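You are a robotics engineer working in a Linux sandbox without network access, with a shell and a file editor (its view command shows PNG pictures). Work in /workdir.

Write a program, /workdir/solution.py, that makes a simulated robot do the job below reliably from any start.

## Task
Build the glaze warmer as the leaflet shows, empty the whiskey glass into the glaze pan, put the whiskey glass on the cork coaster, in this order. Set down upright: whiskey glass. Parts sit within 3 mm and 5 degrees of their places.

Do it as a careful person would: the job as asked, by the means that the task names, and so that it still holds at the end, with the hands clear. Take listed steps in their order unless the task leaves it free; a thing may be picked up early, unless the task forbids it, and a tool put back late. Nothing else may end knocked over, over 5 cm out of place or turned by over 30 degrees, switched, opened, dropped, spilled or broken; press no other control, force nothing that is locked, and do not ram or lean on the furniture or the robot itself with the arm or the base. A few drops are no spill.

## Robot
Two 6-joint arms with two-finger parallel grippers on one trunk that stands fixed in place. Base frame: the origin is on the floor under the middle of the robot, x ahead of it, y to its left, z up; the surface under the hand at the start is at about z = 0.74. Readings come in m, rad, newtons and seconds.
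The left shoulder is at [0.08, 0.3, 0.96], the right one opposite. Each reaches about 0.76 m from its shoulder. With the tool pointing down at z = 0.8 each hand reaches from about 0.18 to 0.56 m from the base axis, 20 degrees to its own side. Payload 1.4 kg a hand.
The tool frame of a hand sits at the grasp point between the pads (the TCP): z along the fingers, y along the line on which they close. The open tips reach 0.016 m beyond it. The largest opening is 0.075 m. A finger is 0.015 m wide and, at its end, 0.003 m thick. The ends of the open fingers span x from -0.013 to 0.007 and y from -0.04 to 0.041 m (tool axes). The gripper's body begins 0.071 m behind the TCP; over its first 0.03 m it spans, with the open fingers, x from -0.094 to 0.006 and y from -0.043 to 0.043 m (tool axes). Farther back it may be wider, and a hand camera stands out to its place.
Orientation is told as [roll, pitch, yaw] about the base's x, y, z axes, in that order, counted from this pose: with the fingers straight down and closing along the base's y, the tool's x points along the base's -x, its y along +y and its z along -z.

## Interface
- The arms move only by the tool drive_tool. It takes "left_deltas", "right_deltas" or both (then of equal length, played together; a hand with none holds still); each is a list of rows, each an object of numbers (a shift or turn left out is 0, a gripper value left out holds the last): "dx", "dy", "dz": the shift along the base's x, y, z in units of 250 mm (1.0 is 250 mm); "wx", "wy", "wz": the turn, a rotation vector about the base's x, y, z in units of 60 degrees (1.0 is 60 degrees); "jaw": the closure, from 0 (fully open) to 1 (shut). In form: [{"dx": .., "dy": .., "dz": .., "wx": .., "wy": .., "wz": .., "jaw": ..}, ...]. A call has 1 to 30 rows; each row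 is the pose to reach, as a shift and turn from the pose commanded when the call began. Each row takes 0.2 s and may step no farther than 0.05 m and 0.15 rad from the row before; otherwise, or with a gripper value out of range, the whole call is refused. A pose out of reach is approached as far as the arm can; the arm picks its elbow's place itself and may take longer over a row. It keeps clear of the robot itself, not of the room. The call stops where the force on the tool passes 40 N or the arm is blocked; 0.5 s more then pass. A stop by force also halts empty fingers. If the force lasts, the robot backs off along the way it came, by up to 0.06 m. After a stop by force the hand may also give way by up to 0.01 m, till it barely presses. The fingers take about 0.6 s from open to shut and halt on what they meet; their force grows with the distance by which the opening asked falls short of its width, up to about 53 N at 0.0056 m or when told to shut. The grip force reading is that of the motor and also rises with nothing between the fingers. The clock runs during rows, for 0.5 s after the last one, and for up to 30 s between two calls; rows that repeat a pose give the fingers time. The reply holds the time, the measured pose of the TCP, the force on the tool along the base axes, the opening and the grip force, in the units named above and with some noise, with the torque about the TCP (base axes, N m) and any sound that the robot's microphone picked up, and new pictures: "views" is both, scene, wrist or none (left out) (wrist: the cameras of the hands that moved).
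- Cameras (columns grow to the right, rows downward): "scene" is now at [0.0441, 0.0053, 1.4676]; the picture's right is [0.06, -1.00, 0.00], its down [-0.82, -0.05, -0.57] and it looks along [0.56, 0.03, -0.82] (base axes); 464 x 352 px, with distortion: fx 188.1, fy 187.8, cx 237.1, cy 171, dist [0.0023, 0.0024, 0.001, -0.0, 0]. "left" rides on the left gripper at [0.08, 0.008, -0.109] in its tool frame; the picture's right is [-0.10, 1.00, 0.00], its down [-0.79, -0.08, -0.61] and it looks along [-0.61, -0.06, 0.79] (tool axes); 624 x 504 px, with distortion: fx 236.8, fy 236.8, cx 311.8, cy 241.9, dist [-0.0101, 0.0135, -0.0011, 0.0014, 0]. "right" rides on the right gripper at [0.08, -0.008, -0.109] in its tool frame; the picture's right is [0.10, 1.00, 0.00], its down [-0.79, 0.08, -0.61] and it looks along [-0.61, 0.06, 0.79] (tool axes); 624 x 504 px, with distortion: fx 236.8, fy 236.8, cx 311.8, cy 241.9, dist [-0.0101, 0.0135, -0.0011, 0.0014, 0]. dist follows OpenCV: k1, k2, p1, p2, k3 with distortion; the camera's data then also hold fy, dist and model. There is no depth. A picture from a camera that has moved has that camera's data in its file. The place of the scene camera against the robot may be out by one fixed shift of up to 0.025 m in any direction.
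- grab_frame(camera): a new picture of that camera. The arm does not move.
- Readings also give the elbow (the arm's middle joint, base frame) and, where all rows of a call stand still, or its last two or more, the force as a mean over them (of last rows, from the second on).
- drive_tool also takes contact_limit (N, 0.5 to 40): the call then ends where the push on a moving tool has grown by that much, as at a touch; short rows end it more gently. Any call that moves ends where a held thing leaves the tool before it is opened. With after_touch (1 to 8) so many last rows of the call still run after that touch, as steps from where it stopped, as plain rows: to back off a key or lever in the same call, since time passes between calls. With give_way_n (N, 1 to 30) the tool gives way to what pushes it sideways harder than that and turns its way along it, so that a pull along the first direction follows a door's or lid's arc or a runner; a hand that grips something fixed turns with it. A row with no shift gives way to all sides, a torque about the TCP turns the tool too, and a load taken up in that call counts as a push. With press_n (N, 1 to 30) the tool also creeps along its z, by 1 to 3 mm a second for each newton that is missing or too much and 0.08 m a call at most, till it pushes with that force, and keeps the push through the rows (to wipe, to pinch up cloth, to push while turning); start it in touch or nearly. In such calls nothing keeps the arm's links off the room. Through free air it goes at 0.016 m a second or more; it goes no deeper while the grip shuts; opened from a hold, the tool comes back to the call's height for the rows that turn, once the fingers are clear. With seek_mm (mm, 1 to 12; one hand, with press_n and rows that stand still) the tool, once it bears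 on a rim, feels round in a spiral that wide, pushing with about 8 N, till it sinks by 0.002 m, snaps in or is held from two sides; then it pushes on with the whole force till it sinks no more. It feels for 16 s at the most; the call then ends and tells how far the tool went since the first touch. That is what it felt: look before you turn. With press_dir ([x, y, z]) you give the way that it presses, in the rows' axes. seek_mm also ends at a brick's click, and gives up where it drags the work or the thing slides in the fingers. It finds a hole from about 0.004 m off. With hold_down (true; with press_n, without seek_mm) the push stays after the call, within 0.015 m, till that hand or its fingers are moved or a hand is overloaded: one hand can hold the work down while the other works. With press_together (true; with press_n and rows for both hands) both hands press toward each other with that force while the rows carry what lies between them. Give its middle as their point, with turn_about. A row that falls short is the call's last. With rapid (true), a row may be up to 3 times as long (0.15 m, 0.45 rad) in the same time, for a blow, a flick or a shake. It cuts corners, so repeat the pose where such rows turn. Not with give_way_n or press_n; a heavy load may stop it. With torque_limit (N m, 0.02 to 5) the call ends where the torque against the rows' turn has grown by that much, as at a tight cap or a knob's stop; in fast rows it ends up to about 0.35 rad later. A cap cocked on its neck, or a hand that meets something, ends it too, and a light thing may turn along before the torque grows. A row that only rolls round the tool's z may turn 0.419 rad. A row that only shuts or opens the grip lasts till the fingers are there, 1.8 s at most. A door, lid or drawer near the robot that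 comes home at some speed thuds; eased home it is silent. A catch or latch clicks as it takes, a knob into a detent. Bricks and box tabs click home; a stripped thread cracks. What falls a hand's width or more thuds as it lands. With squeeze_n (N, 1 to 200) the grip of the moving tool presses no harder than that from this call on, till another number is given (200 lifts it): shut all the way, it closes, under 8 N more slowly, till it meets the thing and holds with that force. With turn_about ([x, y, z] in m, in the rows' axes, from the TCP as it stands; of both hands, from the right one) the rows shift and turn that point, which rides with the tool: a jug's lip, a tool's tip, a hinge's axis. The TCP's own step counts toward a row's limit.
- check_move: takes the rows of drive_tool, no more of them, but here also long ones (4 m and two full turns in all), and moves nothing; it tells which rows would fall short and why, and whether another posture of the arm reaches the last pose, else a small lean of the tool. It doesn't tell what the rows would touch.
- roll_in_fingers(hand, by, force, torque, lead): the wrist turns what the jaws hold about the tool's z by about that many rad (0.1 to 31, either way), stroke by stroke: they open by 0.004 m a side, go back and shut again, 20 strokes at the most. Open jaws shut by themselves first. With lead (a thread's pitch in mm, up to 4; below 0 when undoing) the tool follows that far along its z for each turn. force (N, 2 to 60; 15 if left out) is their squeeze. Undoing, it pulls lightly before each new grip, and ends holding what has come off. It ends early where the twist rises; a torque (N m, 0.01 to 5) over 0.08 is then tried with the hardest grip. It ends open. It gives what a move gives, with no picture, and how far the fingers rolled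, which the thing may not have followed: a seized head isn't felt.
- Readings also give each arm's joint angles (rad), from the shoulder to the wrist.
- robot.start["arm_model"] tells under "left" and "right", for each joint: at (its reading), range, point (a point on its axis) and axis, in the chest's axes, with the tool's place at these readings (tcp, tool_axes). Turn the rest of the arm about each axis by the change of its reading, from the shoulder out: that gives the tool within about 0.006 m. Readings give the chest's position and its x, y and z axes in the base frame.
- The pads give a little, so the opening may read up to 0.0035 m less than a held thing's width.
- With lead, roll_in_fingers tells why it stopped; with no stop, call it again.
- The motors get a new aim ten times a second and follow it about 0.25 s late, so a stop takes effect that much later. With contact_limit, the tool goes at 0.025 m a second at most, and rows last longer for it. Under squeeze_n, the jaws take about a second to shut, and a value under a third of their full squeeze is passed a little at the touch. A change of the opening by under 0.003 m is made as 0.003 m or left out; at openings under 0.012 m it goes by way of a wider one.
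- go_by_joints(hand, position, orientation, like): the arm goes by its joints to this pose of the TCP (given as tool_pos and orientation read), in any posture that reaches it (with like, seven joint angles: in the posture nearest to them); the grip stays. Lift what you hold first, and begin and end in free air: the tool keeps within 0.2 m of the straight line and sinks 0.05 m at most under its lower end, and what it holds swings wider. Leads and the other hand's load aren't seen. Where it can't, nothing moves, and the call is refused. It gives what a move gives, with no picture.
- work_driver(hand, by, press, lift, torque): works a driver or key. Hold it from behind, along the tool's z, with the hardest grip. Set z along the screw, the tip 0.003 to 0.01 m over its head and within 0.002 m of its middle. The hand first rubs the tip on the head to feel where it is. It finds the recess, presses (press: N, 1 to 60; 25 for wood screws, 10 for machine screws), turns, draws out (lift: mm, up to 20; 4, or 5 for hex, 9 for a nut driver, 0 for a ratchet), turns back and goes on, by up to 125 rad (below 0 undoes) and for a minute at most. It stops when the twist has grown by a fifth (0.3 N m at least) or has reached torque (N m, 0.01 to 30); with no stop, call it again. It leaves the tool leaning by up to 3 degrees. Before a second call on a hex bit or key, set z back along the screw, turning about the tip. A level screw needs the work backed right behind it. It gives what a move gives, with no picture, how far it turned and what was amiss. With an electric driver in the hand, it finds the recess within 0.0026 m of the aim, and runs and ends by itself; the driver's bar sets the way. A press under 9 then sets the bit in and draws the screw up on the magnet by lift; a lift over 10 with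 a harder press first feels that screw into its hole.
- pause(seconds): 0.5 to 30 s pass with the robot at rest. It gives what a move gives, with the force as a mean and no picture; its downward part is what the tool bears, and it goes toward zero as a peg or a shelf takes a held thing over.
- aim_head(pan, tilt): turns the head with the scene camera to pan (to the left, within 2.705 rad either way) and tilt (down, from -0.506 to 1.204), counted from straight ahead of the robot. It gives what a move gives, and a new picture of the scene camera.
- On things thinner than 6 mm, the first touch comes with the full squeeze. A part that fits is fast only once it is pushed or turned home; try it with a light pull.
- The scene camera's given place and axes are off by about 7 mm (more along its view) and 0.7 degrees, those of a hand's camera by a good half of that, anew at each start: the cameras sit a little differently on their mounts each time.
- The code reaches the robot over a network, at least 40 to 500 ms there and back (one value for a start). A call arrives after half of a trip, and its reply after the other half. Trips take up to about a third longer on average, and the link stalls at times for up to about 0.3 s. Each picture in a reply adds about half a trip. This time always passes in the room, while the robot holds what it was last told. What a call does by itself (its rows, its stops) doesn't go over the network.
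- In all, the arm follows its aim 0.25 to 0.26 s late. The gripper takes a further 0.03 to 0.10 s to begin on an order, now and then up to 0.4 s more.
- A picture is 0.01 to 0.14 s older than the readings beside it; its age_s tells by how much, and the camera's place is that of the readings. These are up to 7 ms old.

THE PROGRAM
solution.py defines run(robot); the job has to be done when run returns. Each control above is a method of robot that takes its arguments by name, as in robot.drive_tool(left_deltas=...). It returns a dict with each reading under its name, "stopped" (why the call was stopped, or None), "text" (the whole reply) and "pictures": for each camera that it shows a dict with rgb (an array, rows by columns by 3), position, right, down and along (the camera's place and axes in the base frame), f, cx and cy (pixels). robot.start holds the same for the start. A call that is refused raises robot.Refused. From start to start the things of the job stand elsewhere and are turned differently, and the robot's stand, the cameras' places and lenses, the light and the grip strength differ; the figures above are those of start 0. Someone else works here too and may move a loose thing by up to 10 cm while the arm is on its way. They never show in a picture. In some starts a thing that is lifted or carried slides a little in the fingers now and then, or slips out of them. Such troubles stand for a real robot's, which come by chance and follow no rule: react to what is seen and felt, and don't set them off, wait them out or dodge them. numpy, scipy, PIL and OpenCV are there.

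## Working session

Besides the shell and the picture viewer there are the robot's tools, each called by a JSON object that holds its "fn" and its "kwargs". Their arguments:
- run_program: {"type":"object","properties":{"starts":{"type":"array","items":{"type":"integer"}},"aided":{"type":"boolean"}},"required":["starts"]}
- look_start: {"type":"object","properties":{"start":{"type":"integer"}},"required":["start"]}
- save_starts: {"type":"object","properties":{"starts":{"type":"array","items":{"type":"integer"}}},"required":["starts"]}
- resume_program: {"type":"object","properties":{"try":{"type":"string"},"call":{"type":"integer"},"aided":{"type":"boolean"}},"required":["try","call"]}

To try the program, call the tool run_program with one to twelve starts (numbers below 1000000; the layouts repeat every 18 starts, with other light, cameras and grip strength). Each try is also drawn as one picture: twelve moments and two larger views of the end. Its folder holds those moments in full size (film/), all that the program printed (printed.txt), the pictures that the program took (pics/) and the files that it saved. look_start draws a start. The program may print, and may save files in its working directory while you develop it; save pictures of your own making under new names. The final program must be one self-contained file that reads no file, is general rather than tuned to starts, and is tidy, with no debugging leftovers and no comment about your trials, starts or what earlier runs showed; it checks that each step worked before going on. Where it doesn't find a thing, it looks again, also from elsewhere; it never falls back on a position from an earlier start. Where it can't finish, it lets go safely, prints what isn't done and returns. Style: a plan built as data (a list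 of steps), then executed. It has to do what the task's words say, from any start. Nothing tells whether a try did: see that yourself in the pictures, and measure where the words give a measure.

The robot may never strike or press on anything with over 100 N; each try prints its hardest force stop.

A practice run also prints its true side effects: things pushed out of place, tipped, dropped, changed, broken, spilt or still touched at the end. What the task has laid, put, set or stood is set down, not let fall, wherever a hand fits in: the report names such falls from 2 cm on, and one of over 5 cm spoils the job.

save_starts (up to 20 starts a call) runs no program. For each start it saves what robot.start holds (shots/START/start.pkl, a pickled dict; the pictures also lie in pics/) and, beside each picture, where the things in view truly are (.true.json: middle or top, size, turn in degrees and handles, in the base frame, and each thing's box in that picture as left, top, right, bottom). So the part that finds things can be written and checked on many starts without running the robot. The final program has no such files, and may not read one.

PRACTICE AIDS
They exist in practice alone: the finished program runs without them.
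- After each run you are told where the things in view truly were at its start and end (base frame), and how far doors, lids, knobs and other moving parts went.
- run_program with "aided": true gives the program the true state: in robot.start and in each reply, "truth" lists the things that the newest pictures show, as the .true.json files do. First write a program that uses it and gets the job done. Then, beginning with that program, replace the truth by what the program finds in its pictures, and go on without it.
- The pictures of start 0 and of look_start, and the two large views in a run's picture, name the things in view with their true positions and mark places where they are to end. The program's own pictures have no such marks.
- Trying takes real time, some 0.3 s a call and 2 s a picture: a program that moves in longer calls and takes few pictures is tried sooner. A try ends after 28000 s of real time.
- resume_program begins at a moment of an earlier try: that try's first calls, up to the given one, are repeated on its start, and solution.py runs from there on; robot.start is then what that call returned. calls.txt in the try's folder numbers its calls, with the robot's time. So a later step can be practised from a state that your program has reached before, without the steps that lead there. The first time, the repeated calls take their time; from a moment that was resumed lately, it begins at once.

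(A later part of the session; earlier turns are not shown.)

```bash
cd /workdir && cat src/10_geometry.py src/20_shapes.py
```

```text
"""Builds the glaze warmer, empties the whiskey glass into its pan and sets the glass on the coaster.

Every part has a small 3D model whose edges are fitted to the pictures. The board and the parts on
it calibrate each arm as it works; a part in the hand is measured against the warmer and steered
into its place. Lengths are in metres, poses are 4 x 4 matrices in the base frame, or stacks of them.
"""
import itertools
from collections import defaultdict, namedtuple
from contextlib import suppress

import cv2
import numpy as np
from scipy.spatial.transform import Rotation

# ------------------------------------------------------------------------------------------ poses

X_AXIS, Y_AXIS, UP = np.eye(3)
DEG = np.pi / 180
FINGERS_DOWN = np.diag([-1.0, 1.0, -1.0])
inverse = np.linalg.inv


def norm(v):
    return np.linalg.norm(v, axis=-1)


def unit(v):
    v = np.asarray(v, float)
    return v / (norm(v)[..., None] + 1e-12)


def wrap(angle):
    return (angle + np.pi) % (2 * np.pi) - np.pi


def times(amounts, vector):
    return np.asarray(amounts, float)[..., None] * vector


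def turn(vector):
    vector = np.asarray(vector, float)
    return Rotation.from_rotvec(vector.reshape(-1, 3)).as_matrix().reshape(vector.shape + (3,))


def turn_vector(R):
    return Rotation.from_matrix(R.reshape(-1, 3, 3)).as_rotvec().reshape(R.shape[:-1])


def pose(position=(0, 0, 0), R=np.eye(3)):
    T = np.zeros(np.broadcast_shapes(np.shape(position)[:-1], R.shape[:-2]) + (4, 4))
    T[..., :3, :3], T[..., :3, 3], T[..., 3, 3] = R, position, 1
    return T


def origin(T):
    return T[..., :3, 3]


def axes(T):
    return T[..., :3, :3]


def upright(position=(0, 0, 0), yaw=0.0):
    return pose(position, turn(times(yaw, UP)))


def carry(T, points):
    """One point, or a list of points, given in the frame T."""
    points = np.asarray(points, float)
    if points.ndim == 1:
        return axes(T) @ points + origin(T)
    return points @ axes(T).swapaxes(-1, -2) + origin(T)[..., None, :]


def shifted(T, by):
    return pose(origin(T) + by, axes(T))


def nudged(T, twist):
    """T shifted by twist[:3] and turned about its own origin by twist[3:], in base axes."""
    return pose(origin(T) + twist[..., :3], turn(twist[..., 3:]) @ axes(T))


def twist_between(A, B):
    """The twist that nudges A onto B."""
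    return np.concatenate([origin(B) - origin(A), turn_vector(axes(B) @ axes(A).swapaxes(-1, -2))], -1)


def yaw_of(T):
    return np.arctan2(T[..., 1, 0] - T[..., 0, 1], T[..., 0, 0] + T[..., 1, 1])


def heading_of(T):
    """The way that a tool's fingers lean."""
    return np.arctan2(-T[..., 0, 1], T[..., 1, 1])


def tilt_of(T):
    return np.arccos(np.clip(T[..., 2, 2], -1, 1))


def tool_axes(heading, lean, roll=0.0):
    """Fingers leaning from straight down towards a heading, then rolled about that heading."""
    return turn(times(heading, UP)) @ turn(times(roll, X_AXIS)) @ turn(times(lean, -Y_AXIS)) @ FINGERS_DOWN


def orthonormal(R):
    u, _, vt = np.linalg.svd(R)
    return u @ vt


def spread(shift, angle, frame=np.eye(3)):
    """Covariance of a twist from standard deviations along and about the axes of a frame."""
    root = np.kron(np.eye(2), frame) @ np.diag(np.r_[np.ones(3) * shift, np.ones(3) * angle] + 1e-6)
    return root @ root.T


def spread_about(pivot, T, shift, angle):
    """Covariance of the twist of T if it shifts along and turns about the axes of a pivot."""
    lever = np.eye(6)
    lever[:3, 3:] = np.cross(np.eye(3), origin(T) - origin(pivot)).T
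    return lever @ spread(shift, angle, axes(pivot)) @ lever.T


def combinations(*choices):
    """Every combination of the given values, as one array for each kind."""
    return np.array(list(itertools.product(*choices)), float).T


# ----------------------------------------------------------------------------------------- shapes

TABLE_Z, BOARD_Z, RAIL_HEIGHT, RACK_HEIGHT = 0.740, 0.752, 0.016, 0.014
BASE_HEIGHT, RECESS_DEPTH = 0.017, 0.011
PEG_ALONG, PEG_ACROSS, PEG_LENGTH = 0.042, 0.060, 0.009
FRAME_HEIGHT, PLATE_THICKNESS = 0.062, 0.004
PAN_RADIUS, PAN_HEIGHT = 0.061, 0.078
GLASS_RADIUS, GLASS_HEIGHT, COASTER_HEIGHT = 0.027, 0.080, 0.006
HANDLE = np.array([[0.084, 0, 0.0681], [0.152, 0, 0.0767]])

# How red, green and blue change on crossing an edge inwards; ANY takes every change of colour.
DARK = -np.ones(3) / 3
YELLOW = np.array([0.5, 0.5, -1.0])
BLUE = np.array([-1.0, 0.0, 1.0])
RED = np.array([1.0, -0.7, -0.3])
ANY = np.zeros(3)

# Columns of a table of edge samples. A sample shows where both of its faces look at the camera.
AT, ALONG, INWARD, FACE, OTHER_FACE, COLOUR = (slice(i, i + 3) for i in range(0, 18, 3))
WEIGHT = 18


def edge_table(at, along, inward, face, other_face, colour, weight):
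    columns = [np.broadcast_to(c, at.shape) for c in (at, along, inward, face, other_face, colour)]
    return np.hstack(columns + [np.full((len(at), 1), float(weight))])


def carry_edges(T, edges):
    moved = edges.copy()
    moved[:, :15] = (edges[:, :15].reshape(-1, 3) @ T[:3, :3].T).reshape(-1, 15)
    moved[:, AT] += T[:3, 3]
    return moved


def line(a, b, count, margin=0.06):
    a, b = np.array(a, float), np.array(b, float)
    return a + np.linspace(margin, 1 - margin, count)[:, None] * (b - a), unit(b - a)


def circle(centre, radius, count):
    """Points, tangents and outward normals of a level circle."""
    angle = (np.arange(count) + 0.5) * 2 * np.pi / count
    out = np.c_[np.cos(angle), np.sin(angle), np.zeros(count)]
    return centre + radius * out, np.cross(UP, out), out


class Shape:
    """Edges that a camera can see on a part, and the solids that it fills."""

    def __init__(self):
        self.edges = np.zeros((0, 19))
        self.barrels = []
        self.solids = []
        self.shading = None
        self.tint = None

    def mark(self, at, along, inward, face, colour, weight=1.0, other_face=None):
        other_face = face if other_face is None else other_face
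        self.edges = np.vstack([self.edges, edge_table(at, along, inward, face, other_face, colour, weight)])

    def corner(self, at, along, a, b, colour, from_a=1.0, from_b=1.0, crease=0.0):
        """The edge between faces a and b: an outline seen from either one, a crease from both."""
        if from_a:
            self.mark(at, along, -b, a, colour, from_a, -b)
        if from_b:
            self.mark(at, along, -a, b, colour, from_b, -a)
        if crease:
            self.mark(at, along, -b, a, ANY, crease, b)

    def slab(self, half, bottom, top, colour, pitch, crease=0.0, foot=1.0):
        """The edges of a box round the z axis."""
        for out in (X_AXIS, Y_AXIS, -X_AXIS, -Y_AXIS):
            side = np.cross(UP, out)
            middle, reach = out * (np.abs(out[:2]) @ half), side * (np.abs(side[:2]) @ half)
            count = max(4, int(2 * norm(reach) / pitch))
            at, along = line(middle - reach, middle + reach, count, 0.06 if count > 4 else 0.25)
            self.corner(at + UP * top, along, UP, out, colour, crease=crease)
            self.corner(at + UP * bottom, along, out, -UP, colour, foot, foot)

    def disc(self, centre, radius, count, colour, weight=1.0):
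        at, along, out = circle(np.array(centre, float), radius, count)
        self.mark(at, along, -out, UP, colour, weight)

    def hoop(self, z, radius, count, inward, colour, weight=1.0):
        at, along, out = circle(UP * z, radius, count)
        self.mark(at, along, inward, out, colour, weight)

    def barrel(self, a, b, radius, count, colour, weight=1.0, flare=0.0):
        self.barrels.append((np.array(a, float), np.array(b, float), radius, count, colour, weight, flare))

    def box(self, low, high):
        low, high = np.array(low, float), np.array(high, float)
        self.solids.append((False, (low + high) / 2, (high - low) / 2))

    def drum(self, radius, bottom, top, at=(0, 0)):
        self.solids.append((True, np.r_[at, (bottom + top) / 2], np.array([radius, radius, (top - bottom) / 2])))

    def edges_from(self, eye):
        """All edge samples, with the outlines that the round parts show to an eye."""
        tables = [self.edges]
        for a, b, radius, count, colour, weight, flare in self.barrels:
            at, along = line(a, b, count, 0.1)
            radii = radius + flare * np.linspace(0.1, 0.9, count)
            across = eye - a - along * ((eye - a) @ along)
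            if norm(across) > 1.2 * radius:
                near, side = radius / norm(across), np.cross(along, unit(across))
                for sign in (1, -1):
                    out = unit(across) * near + sign * side * np.sqrt(1 - near ** 2)
                    view = unit(eye - at)
                    tables.append(edge_table(at + times(radii, out), along, -out, view, view, colour, weight))
        return np.vstack(tables)

    def distance(self, points):
        """Signed distance of points from the solids."""
        nearest = np.full(points.shape[:-1], np.inf)
        for round_, centre, half in self.solids:
            x, y, z = (np.abs(points[..., i] - centre[i]) for i in range(3))
            sides = [np.hypot(x, y) - half[0]] if round_ else [x - half[0], y - half[1]]
            d = np.array(sides + [z - half[2]])
            nearest = np.minimum(nearest, np.sqrt((np.maximum(d, 0) ** 2).sum(0)) + np.minimum(d.max(0), 0))
        return nearest

    def skin(self, pitch=0.024):
        """Points that cover the solids."""
        points = []
        for round_, centre, half in self.solids:
            x, y, z = (np.linspace(-h, h, 2 + int(2 * h / pitch)) for h in half)
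            if round_:
                points += [circle(centre + UP * level, half[0], 4 + int(6 * half[0] / pitch))[0] for level in z]
            else:
                points.append(centre + combinations(x, y, z).T)
        return np.vstack(points)

    def hides(self, points, eye, grow, first=None):
        """Which points lie behind or in the (first so many) solids, grown by a margin, seen from an eye."""
        hidden = np.zeros(len(points), bool)
        ray = eye - points + 1e-9
        for round_, centre, half in self.solids[:first]:
            start, half = points - centre, half + grow
            a, b = (-half - start) / ray, (half - start) / ray
            enter, leave = np.minimum(a, b).max(1), np.maximum(a, b).min(1)
            if round_:
                square = (ray[:, :2] ** 2).sum(1)
                middle = -(start[:, :2] * ray[:, :2]).sum(1) / square
                chord = np.sqrt(np.maximum(middle ** 2 - ((start[:, :2] ** 2).sum(1) - half[..., 0] ** 2) / square, 0))
                enter, leave = np.maximum(enter, middle - chord), np.minimum(leave, middle + chord)
            hidden |= (enter < leave) & (leave > 0) & (enter < 1)
        return hidden


class Balls:
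    """A shape made of balls, each a centre and a radius."""

    def __init__(self, balls):
        self.centres, self.radii = balls[:, :3], balls[:, 3]

    def distance(self, points):
        squares = (points ** 2).sum(-1)[..., None] - 2 * points @ self.centres.T + (self.centres ** 2).sum(-1)
        return (np.sqrt(np.maximum(squares, 0)) - self.radii).min(-1)

    def hides(self, points, eye, grow):
        ray, out = (eye - points)[:, None], self.centres - points[:, None]
        share = np.clip((out * ray).sum(-1) / (ray ** 2).sum(-1), 0, 1)
        return (norm(out - times(share, ray)) < self.radii + grow).any(-1)


def peg_holes():
    return [np.array([a * PEG_ALONG, b * PEG_ACROSS, 0]) for a in (-1, 1) for b in (-1, 1)]


def board_shape():
    s = Shape()
    s.slab((0.1697, 0.2798), -0.011, 0, -YELLOW, 0.012, foot=0.3)
    s.box((-0.170, -0.280, -0.012), (0.170, 0.280, 0))
    for rail in (0.020, 0.120):
        s.box((rail - 0.005, -0.235, 0), (rail + 0.005, -0.135, RAIL_HEIGHT))
    return s


def rack_shape():
    s = Shape()
    s.slab((0.065, 0.040), 0, 0.0136, YELLOW, 0.008, foot=0.0)
    s.box((-0.065, -0.040, 0), (0.065, 0.040, RACK_HEIGHT))
    return s


def block_shape(low, high):
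    s = Shape()
    s.box(low, high)
    return s


def trunk_shape():
    """The robot's own deck with the mast of its head and both shoulders."""
    s = block_shape((-0.3, -0.47, 0.7), (0.17, 0.47, 0.87))
    s.drum(0.05, 0.87, 1.5, (-0.035, 0))
    for side in (1, -1):
        s.drum(0.06, 0.87, 1.02, (0.06, side * 0.3))
    return s


def base_shape():
    s = Shape()
    s.slab((0.0727, 0.0727), 0.0035, BASE_HEIGHT, DARK, 0.006, crease=0.4, foot=0.8)
    for hole in peg_holes():
        s.disc(hole + UP * BASE_HEIGHT, 0.0044, 10, DARK)
    at, along, out = circle(UP * BASE_HEIGHT, 0.0288, 36)
    s.mark(at, along, -out, UP, DARK, 1.0, -out)
    s.box((-0.073, -0.073, 0), (0.073, 0.073, BASE_HEIGHT))
    return s


def can_shape():
    s = Shape()
    s.hoop(0.0137, 0.0281, 40, UP, BLUE)
    s.hoop(0.0344, 0.0281, 40, -UP, BLUE)
    s.barrel(UP * 0.0137, UP * 0.0344, 0.0281, 6, BLUE)
    at, along, out = circle(UP * 0.0396, 0.0272, 40)
    s.mark(at, along, -out, UP, ANY, 0.7, -out)
    s.drum(0.028, 0, 0.040)
    return s


def frame_shape():
    """Long axis along x, origin under the middle of the lower bar."""
    s = Shape()
    lines = [(wall, (-half, 0, z), (half, 0, z), count) for wall, half, z, count in (
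        (-UP, 0.037, 0.0005, 14), (UP, 0.028, 0.0148, 10), (-UP, 0.028, 0.0472, 10), (UP, 0.037, 0.0619, 14))]
    for side in (1, -1):
        lines += [(-side * X_AXIS, (side * 0.0362, 0, 0.023), (side * 0.0362, 0, 0.039), 4),
                  (side * X_AXIS, (side * 0.0539, 0, 0.002), (side * 0.0539, 0, 0.060), 12)]
        x = side * PEG_ALONG
        for z in (-0.007, FRAME_HEIGHT + 0.002):
            s.barrel((x, 0, z), (x, 0, z + 0.005), 0.0035, 3, YELLOW, 0.5)
        s.drum(0.004, -PEG_LENGTH, FRAME_HEIGHT + PEG_LENGTH, (x, 0))
        s.box((side * 0.045 - 0.009, -0.004, 0), (side * 0.045 + 0.009, 0.004, FRAME_HEIGHT))
    for face, (wall, a, b, count) in itertools.product((Y_AXIS, -Y_AXIS), lines):
        at, along = line(a, b, count)
        s.corner(at + face * 0.004, along, face, wall, YELLOW, crease=0.4)
    s.box((-0.054, -0.004, 0), (0.054, 0.004, 0.015))
    s.box((-0.054, -0.004, 0.047), (0.054, 0.004, FRAME_HEIGHT))
    return s


def plate_shape():
    s = Shape()
    s.slab((0.0729, 0.0729), 0.0002, 0.0039, ANY, 0.006, crease=0.5)
    s.disc(UP * 0.0039, 0.0355, 40, ANY)
    at, along, out = circle(UP * 0.0002, 0.0355, 40)
    s.mark(at, along, -out, -out, ANY)
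    for hole in peg_holes():
        s.disc(hole + UP * 0.0039, 0.0045, 10, ANY)
    s.box((-0.073, -0.073, 0), (0.073, 0.073, PLATE_THICKNESS))
    return s


def bowl_shape():
    s = Shape()
    s.disc(UP * 0.0782, 0.0604, 72, -RED)
    s.hoop(0.0024, 0.0581, 60, UP, RED, 0.6)
    s.barrel(UP * 0.008, UP * 0.072, 0.0582, 8, RED, 0.3, flare=0.0027)
    s.drum(PAN_RADIUS, 0, PAN_HEIGHT)
    s.shading = 1
    return s


def pan_shape():
    """Origin under the middle of the bowl, handle along x."""
    s = bowl_shape()
    s.barrel(*HANDLE, 0.0088, 14, ANY)
    s.barrel((0.063, 0, 0.0654), HANDLE[0], 0.0045, 4, RED)
    s.box((0.061, -0.009, 0.059), (0.152, 0.009, 0.086))
    return s


def glass_shape():
    s = Shape()
    s.disc(UP * GLASS_HEIGHT, 0.0269, 40, DARK)
    s.disc(UP * GLASS_HEIGHT, 0.0246, 40, -DARK)
    at, along, _ = circle(UP * GLASS_HEIGHT, 0.026, 24)
    s.mark(at, along, -UP, -UP, DARK)
    s.hoop(0.0003, 0.0245, 32, UP, ANY)
    s.barrel(UP * 0.008, UP * 0.060, 0.0252, 10, ANY, 0.5, flare=0.001)
    s.drum(GLASS_RADIUS, 0, GLASS_HEIGHT)
    s.shading = 0
    return s


def coaster_shape():
    s = Shape()
    at, along, out = circle(UP * 0.0053, 0.0419, 56)
    s.mark(at, along, -out, UP, ANY)
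    s.drum(0.042, 0, COASTER_HEIGHT)
    s.tint = YELLOW
    return s


# Outline of each open finger of the right hand in tool axes: up the inner side, round the tip and
# down the outer side. The left hand is its mirror image.
FINGER_OUTLINES = 1e-3 * np.array([
    [[-48.0, -39.8, -32.7], [-9.9, -37.7, 12.0], [4.0, -38.3, 18.0], [5.7, -40.6, 16.4],
     [6.0, -45.3, -11.6], [4.9, -62.0, -48.5], [4.5, -62.3, -68.1]],
    [[-55.6, 39.6, -41.6], [-8.9, 37.0, 12.9], [4.1, 37.6, 17.5], [5.8, 39.8, 16.3],
     [5.9, 44.6, -11.2], [6.3, 62.0, -53.4], [6.8, 61.5, -60.6]]])
WIDEST = 0.075


def finger_outlines(side, opening):
    outlines = FINGER_OUTLINES * [1, -side, 1]
    return outlines + np.sign(outlines) * Y_AXIS * (opening - WIDEST) / 2


def fingers_shape(side, opening):
    s = Shape()
    for outline in finger_outlines(side, opening):
        inside = outline[[0, 1, 4, 5]].mean(0)
        for a, b, count in zip(outline, outline[1:], (14, 4, 2, 8, 14, 6)):
            at, along = line(a, b, count, 0.3 if count == 2 else 0.12)
            s.mark(at, along, unit(inside - (a + b) / 2), np.array([0.6, 0, -0.8]), DARK)
    return s


def hand_balls(opening):
    """Balls (centre in tool axes, radius) that fill the fingers, and others for the body and camera."""
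    finger = 1e-3 * np.array([[-7, 13, 2], [3, 15, 2], [-14, 3, 3], [3, 3, 3], [-24, -10, 4], [-10, -10, 4],
                              [2, -10, 4], [-34, -28, 8], [-18, -28, 8], [-2, -28, 8], [-42, -46, 12],
                              [-24, -46, 12], [-6, -46, 12], [-82, -64, 12], [-56, -62, 12], [-32, -62, 12],
                              [-6, -62, 12]])
    x, z, radius = finger.T
    fingers = np.vstack([np.c_[x, sign * (opening / 2 + radius), z, radius] for sign in (1, -1)])
    palm = combinations((-79, -56, -33, -9), (-47, -16, 16, 47), [-86], [15]).T
    rest = [[-44, 0, -115, 34], [-44, 0, -145, 34], [-44, 0, -166, 40],
            [86, 0, -117, 26], [55, 0, -130, 14], [25, 0, -135, 14]]
    return fingers, 1e-3 * np.vstack([palm, rest])


class Thing:
    """A shape with a name and a pose; the pose is None while the thing's place is not known."""

    def __init__(self, name, shape, where=None):
        self.name, self.shape, self.pose, self.last_pose = name, shape, where, None

    def lose(self):
        if self.pose is not None:
            self.pose, self.last_pose = None, self.pose

    @property
    def position(self):
        return origin(self.pose)

    @property
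    def top(self):
        skin = carry(self.pose, self.shape.skin())
        return np.r_[skin[:, :2].mean(0), skin[:, 2].max()]

    def distance(self, points):
        return self.shape.distance(carry(inverse(self.pose), points))
```

```bash
cd /workdir && cat src/30_vision.py
```

```text
# ----------------------------------------------------------------------------------------- vision

def white_balanced(rgb):
    """The picture with its palest bright parts made grey and given a set brightness."""
    pixels = rgb[::4, ::4].reshape(-1, 3).astype(np.float32)
    pixels = pixels[pixels.mean(1) >= np.percentile(pixels.mean(1), 70)]
    warmth = (pixels[:, 0] - pixels[:, 2]) / (pixels.sum(1) + 1)
    white = np.median(pixels[warmth <= np.percentile(warmth, 30)], axis=0)
    return rgb.astype(np.float32) * (220 / np.maximum(white, 60))


class Shot:
    """A picture with its lens and the best known pose of its camera."""

    def __init__(self, picture):
        self.image = white_balanced(np.asarray(picture["rgb"]))
        self.pose = pose(picture["position"], orthonormal(np.c_[picture["right"], picture["down"], picture["along"]]))
        self.focal = np.array([picture["f"], picture.get("fy", picture["f"])])
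        self.centre = np.array([picture["cx"], picture["cy"]])
        self.lens = np.array(picture.get("dist", np.zeros(5)), float)
        self.size = np.array(self.image.shape[1::-1])
        self.covered = np.zeros(self.image.shape[:2], np.uint8)
        self.in_front = []
        self.sure = False

    @property
    def eye(self):
        return origin(self.pose)

    def project(self, points):
        v = (points - self.eye) @ axes(self.pose)
        depth = np.maximum(v[..., 2], 1e-3)
        x, y = np.clip(v[..., 0] / depth, -3, 3), np.clip(v[..., 1] / depth, -3, 3)
        k1, k2, p1, p2, k3 = self.lens
        r = np.minimum(x * x + y * y, 4)
        gain = 1 + r * (k1 + r * (k2 + r * k3))
        flat = np.stack([x * gain + 2 * p1 * x * y + p2 * (r + 2 * x * x),
                         y * gain + 2 * p2 * x * y + p1 * (r + 2 * y * y)], -1)
        return flat * self.focal + self.centre

    def shows(self, pixels):
        inside = ((pixels > 3) & (pixels < self.size - 4)).all(-1)
        index = np.clip(np.rint(pixels), 0, self.size - 1).astype(int)
        return inside & (self.covered[index[..., 1], index[..., 0]] == 0)

    def cover_gripper(self, tool, side, opening):
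        """Leaves out the pixels that the hand's own fingers and body take up."""
        body = np.array([[0.005, y, -0.060] for y in (-0.05, 0.05)])
        for outline in (*finger_outlines(side, opening), body):
            pixels = self.project(carry(tool, outline))
            down = pixels[[0, -1]] * [1, 0] + [0, self.size[1]]
            cv2.fillPoly(self.covered, [np.rint(np.vstack([pixels, down[::-1]])).astype(np.int32)], 1)
        self.covered = cv2.dilate(self.covered, np.ones((7, 7), np.uint8))

    def normals(self, edges, at):
        """Pixels of the edge samples at these points and the unit normals that point inwards."""
        pixels = self.project(at)
        along = unit(self.project(at + 1e-4 * edges[..., ALONG]) - pixels)
        normal = along[..., ::-1] * [-1, 1]
        inward = self.project(at + 1e-4 * edges[..., INWARD]) - pixels
        return pixels, normal * np.where((normal * inward).sum(-1) < 0, -1, 1)[..., None]

    def visible_edges(self, things, scenery=()):
        """The things' edge samples that face the camera and that nothing hides; foreshortened ones count less."""
        tables = []
        for thing in things:
            eye = carry(inverse(thing.pose), self.eye)
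            edges = thing.shape.edges_from(eye)
            view = unit(eye - edges[:, AT])
            edges[:, WEIGHT] *= np.minimum(norm(np.cross(view, edges[:, ALONG])) / 0.55, 1) ** 3
            edges = edges[((view * edges[:, FACE]).sum(1) > 0.08) & ((view * edges[:, OTHER_FACE]).sum(1) > 0)]
            edges = carry_edges(thing.pose, edges[~thing.shape.hides(edges[:, AT], eye, -0.0025, thing.shape.shading)])
            edges = edges[self.shows(self.project(edges[:, AT]))]
            for other in [*scenery, *self.in_front]:
                if other is not thing and other.pose is not None and len(edges):
                    back = inverse(other.pose)
                    points = carry(back, edges[:, AT])
                    touching = other.shape.distance(points) < 0.003
                    margin = np.where(touching, -0.0015, 0.002)[:, None]
                    edges = edges[~other.shape.hides(points, carry(back, self.eye), margin)]
            tables.append(edges)
        return np.vstack(tables)

    def colours(self, pixels):
        pixels = pixels.astype(np.float32)
        return cv2.remap(self.image, pixels[..., 0], pixels[..., 1], cv2.INTER_LINEAR,
                         borderMode=cv2.BORDER_REPLICATE)

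    def contrast_across(self, edges, pixels, normals, reach):
        """The wanted contrast at each half pixel along each normal, from -reach to reach."""
        middle = pixels[:, None] + normals[:, None] * np.arange(-reach - 1, reach + 1.1, 0.5)[:, None]
        along = (normals[:, ::-1] * [-1, 1])[:, None]
        profile = sum(self.colours(middle + k * along) for k in (-1, 0, 1)) / 3
        return contrast(profile[:, 4:] - profile[:, :-4], edges[:, None, COLOUR]) * self.shows(middle[:, 2:-2])

    def pixel_rates(self, at, normals, pivot):
        """How far each sample moves along its normal per unit of a twist about the pivot."""
        moves = self.project(at[:, None] + 1e-5 * np.eye(3)) - self.project(at)[:, None]
        rates = (moves * normals[:, None]).sum(-1) / 1e-5
        return np.c_[rates, np.cross(at - pivot, rates)]


def contrast(change, colour):
    return np.where(colour.any(-1), (change * colour).sum(-1), norm(change) / 1.7)


def nearest_edges(strength, reach):
    """Offset of the best matching edge along each normal, and how clear that edge is (0 to 1)."""
    offsets, middle = np.arange(-reach, reach + 0.1, 0.5), strength[:, 1:-1]
    peaks = (middle >= strength[:, :-2]) & (middle > strength[:, 2:]) & (middle > 4)
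    merit = peaks * np.sqrt(np.abs(middle)) * np.exp(-(offsets[1:-1] / reach) ** 2)
    best, rows = merit.argmax(1) + 1, np.arange(len(strength))
    a, b, c = (strength[rows, best + k] for k in (-1, 0, 1))
    offset = offsets[best] + np.clip(0.25 * (a - c) / np.minimum(a - 2 * b + c, -1e-6), -0.25, 0.25)
    return offset, peaks.any(1) * np.clip(b / 12, 0, 1)


class Fit:
    """A twist found in pictures, its covariance, and the weight of edges in view and matched."""

    def __init__(self, twist, covariance, in_view=0.0, matched=0.0):
        self.twist, self.covariance, self.in_view, self.matched = twist, covariance, in_view, matched

    @property
    def share(self):
        return self.matched / max(self.in_view, 1e-9)

    @property
    def merit(self):
        return 1.3 * self.matched - 0.3 * self.in_view

    def holds(self, share=0.5, matched=15):
        return self.share >= share and self.matched >= matched


def fit_edges(mover, shots, things, scenery, prior):
    """Moves one thing, or the camera of one shot, until the edges lie on those in the pictures."""
    start, sign = mover.pose, -1 if isinstance(mover, Shot) else 1
    stiffness = np.linalg.inv(prior)

    def sample(twist, reach):
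        mover.pose = nudged(start, twist)
        parts = [(np.zeros(0), np.zeros((0, 6)), np.zeros((0, 4 * reach + 1)))]
        for shot in shots:
            edges = shot.visible_edges(things, scenery)
            if len(edges):
                pixels, normals = shot.normals(edges, edges[:, AT])
                parts.append((edges[:, WEIGHT], sign * shot.pixel_rates(edges[:, AT], normals, origin(mover.pose)),
                              shot.contrast_across(edges, pixels, normals, reach)))
        return [np.concatenate(column) for column in zip(*parts)]

    def refine(twist):
        result = Fit(twist, prior)
        for reach in (4, 3, 2, 2):
            worth, rates, strength = sample(twist, reach)
            if len(worth) < 6:
                return Fit(twist, prior)
            offset, clarity = nearest_edges(strength, reach)
            step = np.zeros(6)
            for _ in range(4):
                weight = worth * clarity / (1 + ((offset - rates @ step) * 3 / reach) ** 2) ** 2
                information = rates.T @ (rates * weight[:, None]) + stiffness
                step = np.linalg.solve(information, rates.T @ (weight * offset) - stiffness @ twist)
            twist = twist + step
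            close = np.exp(-((offset - rates @ step) / 1.1) ** 4) * clarity
            result = Fit(twist, np.linalg.inv(information), worth.sum(), close @ worth)
        return result

    best, root = refine(np.zeros(6)), np.linalg.cholesky(prior)
    for scale in (1, 0.5, 0.25):
        twists, wander = likely_twists(sample, best.twist * (scale < 1), scale * root)
        best = max([best, *map(refine, twists)], key=lambda fit: fit.merit - 0.5 * fit.twist @ stiffness @ fit.twist)
        if wander < 6:
            break
    mover.pose = nudged(start, best.twist)
    return best


def likely_twists(sample, centre, root):
    """Starting points for a fit, from draws round a twist, and how many pixels those draws wander."""
    rates = (sample(centre, 1)[1] @ root).astype(np.float32)
    if len(rates) < 6:
        return [], 0
    wander = float(np.sqrt(np.mean((rates ** 2).sum(1))))
    reach = int(np.clip(4 * wander, 6, 90))
    worth, _, strength = sample(centre, reach)
    merit = (np.sqrt(np.clip(strength / 40, 0, 1)) * worth[:, None]).astype(np.float32)
    rng = np.random.default_rng(0)
    draws, width = rng.normal(0, 1.3, (2500, 6)), 0.35
    while True:
        blurred = cv2.GaussianBlur(merit, (0, 1), max(1.0, 2 * width * wander))
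        index = np.clip(2 * (draws @ rates.T + reach) + 0.5, 0, 4 * reach).astype(int)
        score = blurred[np.arange(len(worth)), index].sum(1) - 0.15 * (draws ** 2).sum(1)
        draws = draws[np.argsort(-score)]
        if width * wander < 0.5:
            break
        draws = np.repeat(draws[:100], 15, axis=0) + rng.normal(0, 0.8 * width, (1500, 6))
        width *= 0.65
    picks = []
    for draw in draws[:400]:
        if len(picks) < 3 and all(np.sqrt(np.mean((rates @ (draw - p)) ** 2)) > 1.2 for p in picks):
            picks.append(draw)
    return [centre + root @ draw for draw in picks], wander


def edge_votes(shot, thing, poses, blur):
    """For a thing at poses that are close and turned alike: the contrast on its edges, and their weight."""
    middle = poses[len(poses) // 2]
    edges = shot.visible_edges([Thing(thing.name, thing.shape, middle)])
    edges = edges[::1 + len(edges) // 70 * (len(poses) > 1)]
    if not len(edges):
        return np.zeros((2, len(poses)))
    normals = blur * shot.normals(edges, edges[:, AT])[1]
    pixels = shot.project(edges[:, AT] + (origin(poses) - origin(middle))[:, None])
    across, along = (contrast(shot.colours(pixels + step) - shot.colours(pixels - step), edges[:, COLOUR])
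                     for step in (normals, normals[:, ::-1] * [-1, 1]))
    votes, weight = np.clip((across - 0.5 * np.abs(along)) / 25, 0, 1), edges[:, WEIGHT] * shot.shows(pixels)
    if thing.shape.tint is not None:
        inside = shot.colours(pixels + 2 * normals)
        votes *= np.clip(inside @ thing.shape.tint / (0.1 * inside.sum(-1) + 5), 0, 1)
    return np.array([(votes * weight).sum(1), weight.sum(1)])


def likely_poses(shots, thing, poses, count, blur=1.5):
    """The best few of the given poses for a thing, well apart."""
    kinds = np.c_[np.floor(origin(poses)[:, :2] / (0.04 * max(blur, 1.5))), np.round(axes(poses).reshape(-1, 9) / 0.035)]
    group = np.unique(kinds + 0.0, axis=0, return_inverse=True)[1].ravel()
    tally = np.zeros((2, len(poses)))
    for members in (group == g for g in range(group.max() + 1)):
        tally[:, members] = sum(edge_votes(shot, thing, poses[members], blur) for shot in shots)
    score = tally[0] / (tally[1] + 0.3 * tally[1].max() + 1e-9)
    found = []
    for _ in range(count):
        found.append(poses[score.argmax()])
        score[norm(origin(poses) - origin(found[-1])) < 0.02] = -1
    return found


def spun(T, degrees):
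    """Poses turned about their own upright axis by each of the angles."""
    return (T[..., None, :, :] @ upright(yaw=np.array(degrees) * DEG)).reshape(-1, 4, 4)


def grid(centre, half_x, half_y, pitch):
    x, y = np.meshgrid(np.arange(-half_x, half_x + 1e-9, pitch), np.arange(-half_y, half_y + 1e-9, pitch))
    return centre + np.c_[x.ravel(), y.ravel(), np.zeros(x.size)]
```

```bash
cd /workdir && cat src/40_kinematics.py src/50_arm.py
```

```text
# ------------------------------------------------------------------------------------- kinematics

JOINTS = [0, 1, 3, 4, 5, 6]
ARM_RADII = np.array([0.045, 0.045, 0.045, 0.036, 0.036, 0.036])


class Chain:
    """An arm as its motors tell it: a swivel, three joints in one upright plane, a swing and a roll.

    Its angles are zero with all links pointing straight up and the swing and roll in their middle.
    """

    def __init__(self, model, chest):
        points = np.array(model["point"])[JOINTS] + chest
        axis = unit(np.array(model["axis"])[JOINTS])
        wrist = points[5] + axis[5] * ((points[4] - points[5]) @ axis[5])
        tool = pose(np.array(model["tcp"]) + chest, orthonormal(np.array(model["tool_axes"]).T))
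        self.shoulder = np.r_[points[0, :2], points[1, 2]]
        self.outset = norm(points[1] - self.shoulder)
        self.lengths = norm(np.diff([*points[1:4], wrist], axis=0))
        self.wrist_in_tool = carry(inverse(tool), wrist)
        sense = np.sign((axis * [UP, Y_AXIS, Y_AXIS, Y_AXIS, -X_AXIS, -UP]).sum(1))
        travel = (np.array(model["range"]).T - model["at"])[:, JOINTS]
        self.limits = self.solve(tool) + np.sort(sense * travel, axis=0)

    def joints(self, angles):
        """Where the shoulder, the elbow, the end of the forearm and the wrist are."""
        out = np.stack([np.cos(angles[..., :1]), np.sin(angles[..., :1]), 0 * angles[..., :1]], -1)
        pitch = np.cumsum(angles[..., 1:4], -1)[..., None]
        links = self.lengths[:, None] * (np.sin(pitch) * out + np.cos(pitch) * UP)
        return self.shoulder + np.cumsum(np.concatenate([self.outset * out, links], -2), -2)

    def balls(self, angles):
        """Centres of balls, ARM_RADII wide, that fill the forearm and the swing motor beside the wrist."""
        _, elbow, end, wrist = np.moveaxis(self.joints(angles), -2, 0)
        across = np.stack([-np.sin(angles[..., 0]), np.cos(angles[..., 0]), 0 * angles[..., 0]], -1)
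        ahead = np.cross(unit(wrist - end), across)
        forearm = [end + share * (elbow - end) for share in (0, 0.25, 0.5)]
        return np.stack(forearm + [(end + wrist) / 2 + 0.035 * ahead, wrist + 0.05 * ahead, wrist + 0.07 * ahead], -2)

    def forward(self, angles):
        R = (turn(times(angles[..., 0], UP)) @ turn(times(angles[..., 1:4].sum(-1) - np.pi, Y_AXIS))
             @ turn(times(angles[..., 4], -X_AXIS)) @ turn(times(angles[..., 5], -UP)) @ FINGERS_DOWN)
        return pose(self.joints(angles)[..., 3, :] - R @ self.wrist_in_tool, R)

    def solve(self, tool):
        """Joint angles for a tool pose; out of reach, the elbow comes out stretched."""
        wrist = carry(tool, self.wrist_in_tool) - self.shoulder
        swivel = np.arctan2(wrist[..., 1], wrist[..., 0])
        R = turn(times(swivel, -UP)) @ axes(tool) @ FINGERS_DOWN
        pitch = np.arctan2(R[..., 0, 2], R[..., 2, 2]) + np.pi
        swing, roll = np.arcsin(np.clip(R[..., 1, 2], -1, 1)), -np.arctan2(R[..., 1, 0], R[..., 1, 1])
        upper, fore, last = self.lengths
        out, up = norm(wrist[..., :2]) - self.outset - last * np.sin(pitch), wrist[..., 2] - last * np.cos(pitch)
        elbow = np.arccos(np.clip((out ** 2 + up ** 2 - upper ** 2 - fore ** 2) / (2 * upper * fore), -1, 1))
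        lift = np.arctan2(out, up) - np.arctan2(fore * np.sin(elbow), upper + fore * np.cos(elbow))
        return np.stack([swivel, lift, elbow, pitch - lift - elbow, swing, roll], -1)

    def slack(self, angles):
        """How far the nearest joint is from its end, or the elbow or wrist from lining up."""
        ends = np.minimum(angles - self.limits[0], self.limits[1] - angles).min(-1)
        return np.minimum(ends, np.minimum(0.5 * (angles[..., 2] - 0.2), 1.35 - np.abs(angles[..., 4])))


class Calibration:
    """A Kalman filter for where the tool truly is at given joint readings.

    Its state holds joint offsets, a shift and tilt of the shoulder, a twist of the tool, the sag of
    shoulder and elbow, and a remainder that holds only near the present posture.
    """

    OFFSETS, SHOULDER, TOOL, SAG, LOCAL = slice(0, 6), slice(6, 12), slice(12, 18), slice(18, 20), slice(20, 26)
    LOCAL_SPREAD = np.r_[[0.0015] * 3, [0.003] * 3]

    def __init__(self, chain):
        self.chain = chain
        self.state = np.zeros(26)
        self.covariance = np.diag(np.r_[0.012, 0.012, 0.015, 0.035, 0.035, 0.035,
                                        0.014, 0.014, 0.005, 0.003, 0.003, 0.008,
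                                        [0.0015] * 3, [0.003] * 3, 0.02, 0.03, self.LOCAL_SPREAD] ** 2)

    def tool(self, angles, state=None):
        state = self.state if state is None else state
        joints = self.chain.joints(angles)
        levers = norm(joints[..., 3:, :2] - joints[..., :2, :2]) - [0.4, 0.25]
        angles = angles + state[..., self.OFFSETS] + (state[..., self.SAG] * levers) @ np.eye(6)[1:3]
        shoulder = pose(self.chain.shoulder)
        tool = nudged(shoulder, state[..., self.SHOULDER]) @ inverse(shoulder) @ self.chain.forward(angles)
        return nudged(tool @ nudged(pose(), state[..., self.TOOL]), state[..., self.LOCAL])

    def angles_for(self, target):
        """The joint readings that truly put the tool at a pose."""
        angles = self.chain.solve(target)
        for _ in range(3):
            angles = self.chain.solve(nudged(target, twist_between(self.tool(angles), self.chain.forward(angles))))
        return angles

    def rates(self, angles, mount):
        """Twist of the camera per unit of each state."""
        varied = self.tool(angles, self.state + 1e-5 * np.eye(len(self.state)))
        return twist_between(self.tool(angles) @ mount, varied @ mount).T / 1e-5

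    def age(self, distance):
        """Forgets the local remainder as the hand moves on."""
        keep = np.ones(len(self.state))
        keep[self.LOCAL] = 0.97 * np.exp(-distance / 0.2)
        self.state *= keep
        self.covariance *= np.outer(keep, keep)
        self.covariance[self.LOCAL, self.LOCAL] += np.diag((1 - keep[self.LOCAL] ** 2) * self.LOCAL_SPREAD ** 2)

    def widened(self, doubt):
        """The covariance with a larger doubt about the local remainder."""
        covariance = self.covariance.copy()
        covariance[self.LOCAL, self.LOCAL] += np.diag((doubt * self.LOCAL_SPREAD) ** 2)
        return covariance

    def learn(self, rates, fit, covariance):
        prior = rates @ covariance @ rates.T
        gain = covariance @ rates.T @ np.linalg.inv(prior)
        self.state = self.state + gain @ fit.twist
        self.covariance = covariance - gain @ (prior - fit.covariance) @ gain.T


# ------------------------------------------------------------------------------------------- arms

ROW_KEYS = ("dx", "dy", "dz", "wx", "wy", "wz")
ROW_UNITS = np.repeat([0.25, np.pi / 3], 3)
VESSELS = ("pan", "glass")
BRISK, STEADY, POURING, GENTLE = 0.04, 0.022, 0.012, 0.008
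STIFFNESS = np.array([80, 90, 80, 28, 28, 28])
BEYOND_CHANCE = np.array([0.004, 0.004, 0.005, 0.012, 0.012, 0.012])

# A dying wiggle of all joints, which lets each come to rest in the middle of its friction.
WIGGLE = np.outer(np.linspace(1, 0, 12) * (-1) ** np.arange(12), [10, 20, -18, 18, 18, 15]) / 1000


class Trouble(Exception):
    """A step did not work out."""


def effort(twists):
    return np.maximum(norm(twists[..., :3]), 0.33 * norm(twists[..., 3:]))


def shortfall(value, wanted):
    return np.clip(1 - value / wanted, 0, None) ** 2


def paced(path, pace):
    """Poses along a path, at most a pace apart and closer at its ends."""
    steps = twist_between(path[:-1], path[1:])
    covered = np.r_[0, np.cumsum(effort(steps) + 1e-9)]
    count = int(covered[-1] / pace) + (3 if covered[-1] > pace else 1)
    speed = np.minimum(1, (1 + np.minimum(np.arange(count), np.arange(count)[::-1])) / 3)
    index = np.interp(np.cumsum(speed) / speed.sum() * covered[-1], covered, np.arange(len(path)))
    whole = np.minimum(index.astype(int), len(steps) - 1)
    return nudged(path[whole], steps[whole] * (index - whole)[:, None])


class Arm:
    """One arm with its camera. All poses given to it are true ones, not readings."""

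    def __init__(self, robot, name):
        self.robot, self.name, self.side = robot, name, 1 if name == "left" else -1
        self.chain = Chain(robot.start["arm_model"][name], np.array(robot.start["chest position"]))
        self.calibration = Calibration(self.chain)
        self.load, self.load_in_tool, self.grips = None, None, None
        self.read(robot.start)
        self.aim = self.reading
        self.lens = Shot(robot.start["pictures"][name])
        self.lens.pose = inverse(self.reading) @ self.lens.pose
        fingers = Thing("fingers", fingers_shape(self.side, self.opening), pose())
        fit_edges(self.lens, [self.lens], [fingers], (), spread(0.0035, 0.0035))
        self.lens.cover_gripper(pose(), self.side, self.opening)

    def read(self, reply):
        R = Rotation.from_euler("xyz", reply[self.name + "_orientation"]).as_matrix() @ FINGERS_DOWN
        self.reading = pose(reply[self.name + "_tool_pos"], R)
        self.angles = self.chain.solve(self.reading)
        self.opening = reply[self.name + "_opening"]
        self.force = np.array(reply[self.name + "_contact_force"])

    @property
    def tool(self):
        return self.calibration.tool(self.angles)

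    @property
    def aimed_at(self):
        return self.calibration.tool(self.chain.solve(self.aim))

    @property
    def body(self):
        return self.body_at(self.tool, self.opening)

    def body_at(self, tool, opening):
        """The arm and hand as a thing in the room."""
        angles, hand = self.chain.solve(tool), np.vstack(hand_balls(opening))
        joints = self.chain.joints(angles)
        links = np.vstack([np.linspace(a, b, 7) for a, b in zip(joints, joints[1:])])
        balls = [np.c_[links, np.full(len(links), 0.045)], np.c_[self.chain.balls(angles), ARM_RADII],
                 np.c_[carry(tool, hand[:, :3]), hand[:, 3] + 0.004]]
        return Thing(self.name + " arm", Balls(np.vstack(balls)), pose())

    def send(self, aims, opening=None, **options):
        """Drives through poses given as readings."""
        rows = [dict(zip(ROW_KEYS, map(float, twist / ROW_UNITS))) for twist in twist_between(self.aim, np.array(aims))]
        if opening is not None:
            rows = [dict(row, jaw=float(np.clip(1 - opening / WIDEST, 0, 1))) for row in rows]
        before = self.reading
        try:
            reply = self.robot.drive_tool(**{self.name + "_deltas": rows}, **options)
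        except self.robot.Refused as refusal:
            raise Trouble(f"a move of the {self.name} hand was refused: {refusal}") from refusal
        self.read(reply)
        self.aim = self.reading if reply["stopped"] else aims[-1]
        self.calibration.age(effort(twist_between(before, self.reading)))
        self.place_load()
        if reply["stopped"]:
            raise Trouble(f"the {self.name} hand was stopped: {reply['stopped']}")
        return reply

    def place_load(self):
        if self.load:
            self.load.pose = self.tool @ self.load_in_tool

    def hold(self, thing, grip=None):
        """Notes what the fingers hold, and how."""
        self.load, self.load_in_tool = thing, None if thing is None else inverse(grip)
        self.place_load()

    @property
    def has_grip(self):
        return abs(self.opening - self.grips.width) < 0.003 + 0.04 * self.grips.width

    def tool_for(self, load_pose):
        return load_pose @ inverse(self.load_in_tool)

    def follow(self, path, pace, **options):
        """Takes the tool along a path from where it is."""
        aims = self.chain.forward(self.calibration.angles_for(np.array(path)))
        aims = paced(np.array([self.aim, *aims]), pace)
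        for first in range(0, len(aims), 30):
            self.send(aims[first:first + 30], **options)

    def rise(self, by, pace=GENTLE):
        self.follow([shifted(self.aimed_at, UP * by)], pace)

    def ease(self, target, push=0.0, wiggle=1.0):
        """A short move that ends in a wiggle, pushing down by so many newtons more than before."""
        start, end = self.chain.solve(self.aim), self.calibration.angles_for(target)
        aim = self.chain.forward(end)
        rise = (self.chain.forward(end + 1e-5 * np.eye(6))[:, 2, 3] - aim[2, 3]) / 1e-5
        share = np.minimum(np.arange(1, len(WIGGLE) + 1) / 5, 1)
        self.send(self.chain.forward(start + times(share, end - push * rise / STIFFNESS - start) + wiggle * WIGGLE))
        self.aim = aim

    def settle(self, target, tolerance, wiggle=1.0):
        """Brings the tool to rest on a target in free air; later moves allow for a miss that may recur."""
        for _ in range(3):
            self.ease(target, wiggle=wiggle)
            miss = twist_between(self.aim, self.reading)
            self.aim = nudged(self.aim, miss * np.clip(np.abs(miss) / BEYOND_CHANCE, 0.5, 1))
            error = twist_between(self.tool, target)
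            if norm(error[:3] * [1, 1, 0.5]) + 0.03 * norm(error[3:]) < tolerance:
                break

    def set_fingers(self, opening, **options):
        self.send([self.aim] * 2, opening, **options)

    def shoot(self):
        shot = Shot(self.send([self.aim], views="wrist")["pictures"][self.name])
        shot.pose = self.tool @ self.lens.pose
        shot.cover_gripper(self.tool, self.side, self.opening)
        return shot

    def calibrate(self, shot, landmarks, scenery):
        """Corrects the shot's pose, and the arm's calibration with it, from things at known places."""
        rates, tries = self.calibration.rates(self.angles, self.lens.pose), []
        for doubt in (0, 2.5):
            covariance = self.calibration.widened(doubt)
            fit = fit_edges(shot, [shot], landmarks, scenery, rates @ covariance @ rates.T)
            shot.pose = self.tool @ self.lens.pose
            tries.append((fit.share - 0.04 * doubt, fit, covariance))
            if fit.holds(0.78) or fit.in_view < 15:
                break
        _, fit, covariance = max(tries, key=lambda t: t[0])
        shot.sure = fit.holds(0.65)
        if shot.sure:
            self.calibration.learn(rates, fit, covariance)
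        shot.pose = self.tool @ self.lens.pose
        self.place_load()

    def slack(self, tools):
        return self.chain.slack(self.calibration.angles_for(tools))

    def gaps(self, tools, opening, obstacles, gripped=None, load_in_tool=None):
        """For each tool pose: how far each obstacle is from the arm, and from the fingers with their load."""
        fingers, body = hand_balls(opening)
        if load_in_tool is not None:
            skin = carry(load_in_tool, gripped.shape.skin())
            fingers = np.vstack([fingers, np.c_[skin, np.zeros(len(skin))]])
        links = self.chain.balls(self.chain.solve(tools))
        points = np.concatenate([links, carry(tools, np.vstack([body, fingers])[:, :3])], -2)
        radii = np.r_[ARM_RADII, body[:, 3], fingers[:, 3]]
        gaps = []
        for thing in obstacles:
            body_gaps, finger_gaps = np.split(thing.distance(points) - radii, [-len(fingers)], axis=-1)
            gaps.append([body_gaps.min(-1) + (thing is gripped and load_in_tool is not None),
                         finger_gaps.min(-1) + (thing is gripped)])
        return np.moveaxis(gaps, -1, 0)

    def swing(self, a, b):
        """Poses from a to b that swing about the shoulder and keep an upright load upright."""
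        ends = np.array([a, b])
        out = origin(ends) - self.chain.shoulder
        bearing = np.arctan2(out[:, 1], out[:, 0])
        heading = bearing + wrap(heading_of(ends) - bearing)
        rest = turn(times(heading, -UP)) @ axes(ends)
        share = np.linspace(0, 1, 2 + int(effort(twist_between(a, b)) / 0.012))
        bearing, heading, radius, z = (np.interp(share, [0, 1], v)
                                       for v in (bearing, heading, norm(out[:, :2]), out[:, 2]))
        R = turn(times(heading, UP)) @ turn(times(share, turn_vector(rest[1] @ rest[0].T))) @ rest[0]
        return pose(self.chain.shoulder + np.c_[radius * np.cos(bearing), radius * np.sin(bearing), z], R)

    def glide(self, a, b):
        """Poses from a to b on which all joints turn evenly."""
        start, end = self.calibration.angles_for(np.array([a, b]))
        return self.calibration.tool(np.linspace(start, end, 2 + int(np.abs(end - start).max() / 0.03)))

    def route(self, start, end, obstacles, opening):
        """The shortest path that keeps well clear of the obstacles, or None."""
        def moved(T, z, pull):
            inward = unit((self.chain.shoulder - origin(T)) * [1, 1, 0])
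            return shifted(T, UP * (z - T[2, 3]) + pull * inward)

        def cost(path):
            gaps, slack = self.gaps(path, opening, obstacles, self.load, self.load_in_tool), self.slack(path)
            least = np.minimum(0.005, np.minimum(gaps[0], gaps[-1]) - 0.001)
            if (gaps < least).any() or slack.min() < min(0.04, slack[0] - 0.02, slack[-1] - 0.02):
                return np.inf
            crowding = 1 + 60 * shortfall(gaps, 0.035).sum((1, 2)) + 20 * shortfall(slack, 0.15)
            return effort(twist_between(path[:-1], path[1:])) @ crowding[1:]

        top = max(start[2, 3], end[2, 3])
        plain = [[]] + [[moved(start, top + rise, pull), moved(end, top + rise, pull)]
                        for rise in (0, 0.03, 0.06, 0.10) for pull in (0, 0.06)]
        rng = np.random.default_rng(0)
        roundabout = [[moved(T, top + rng.uniform(-0.03, 0.16), rng.uniform(-0.1, 0.15)) for T in (start, end)]
                      for _ in range(60)]
        ways = [self.swing] if self.load and self.load.name in VESSELS else [self.swing, self.glide]
        for choices, way in itertools.product((plain, roundabout), ways):
            paths = [np.concatenate([way(a, b) for a, b in zip([start, *via], [*via, end])]) for via in choices]
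            costs = [cost(path) for path in paths]
            if min(costs) < np.inf:
                return paths[np.argmin(costs)]
        return None
```

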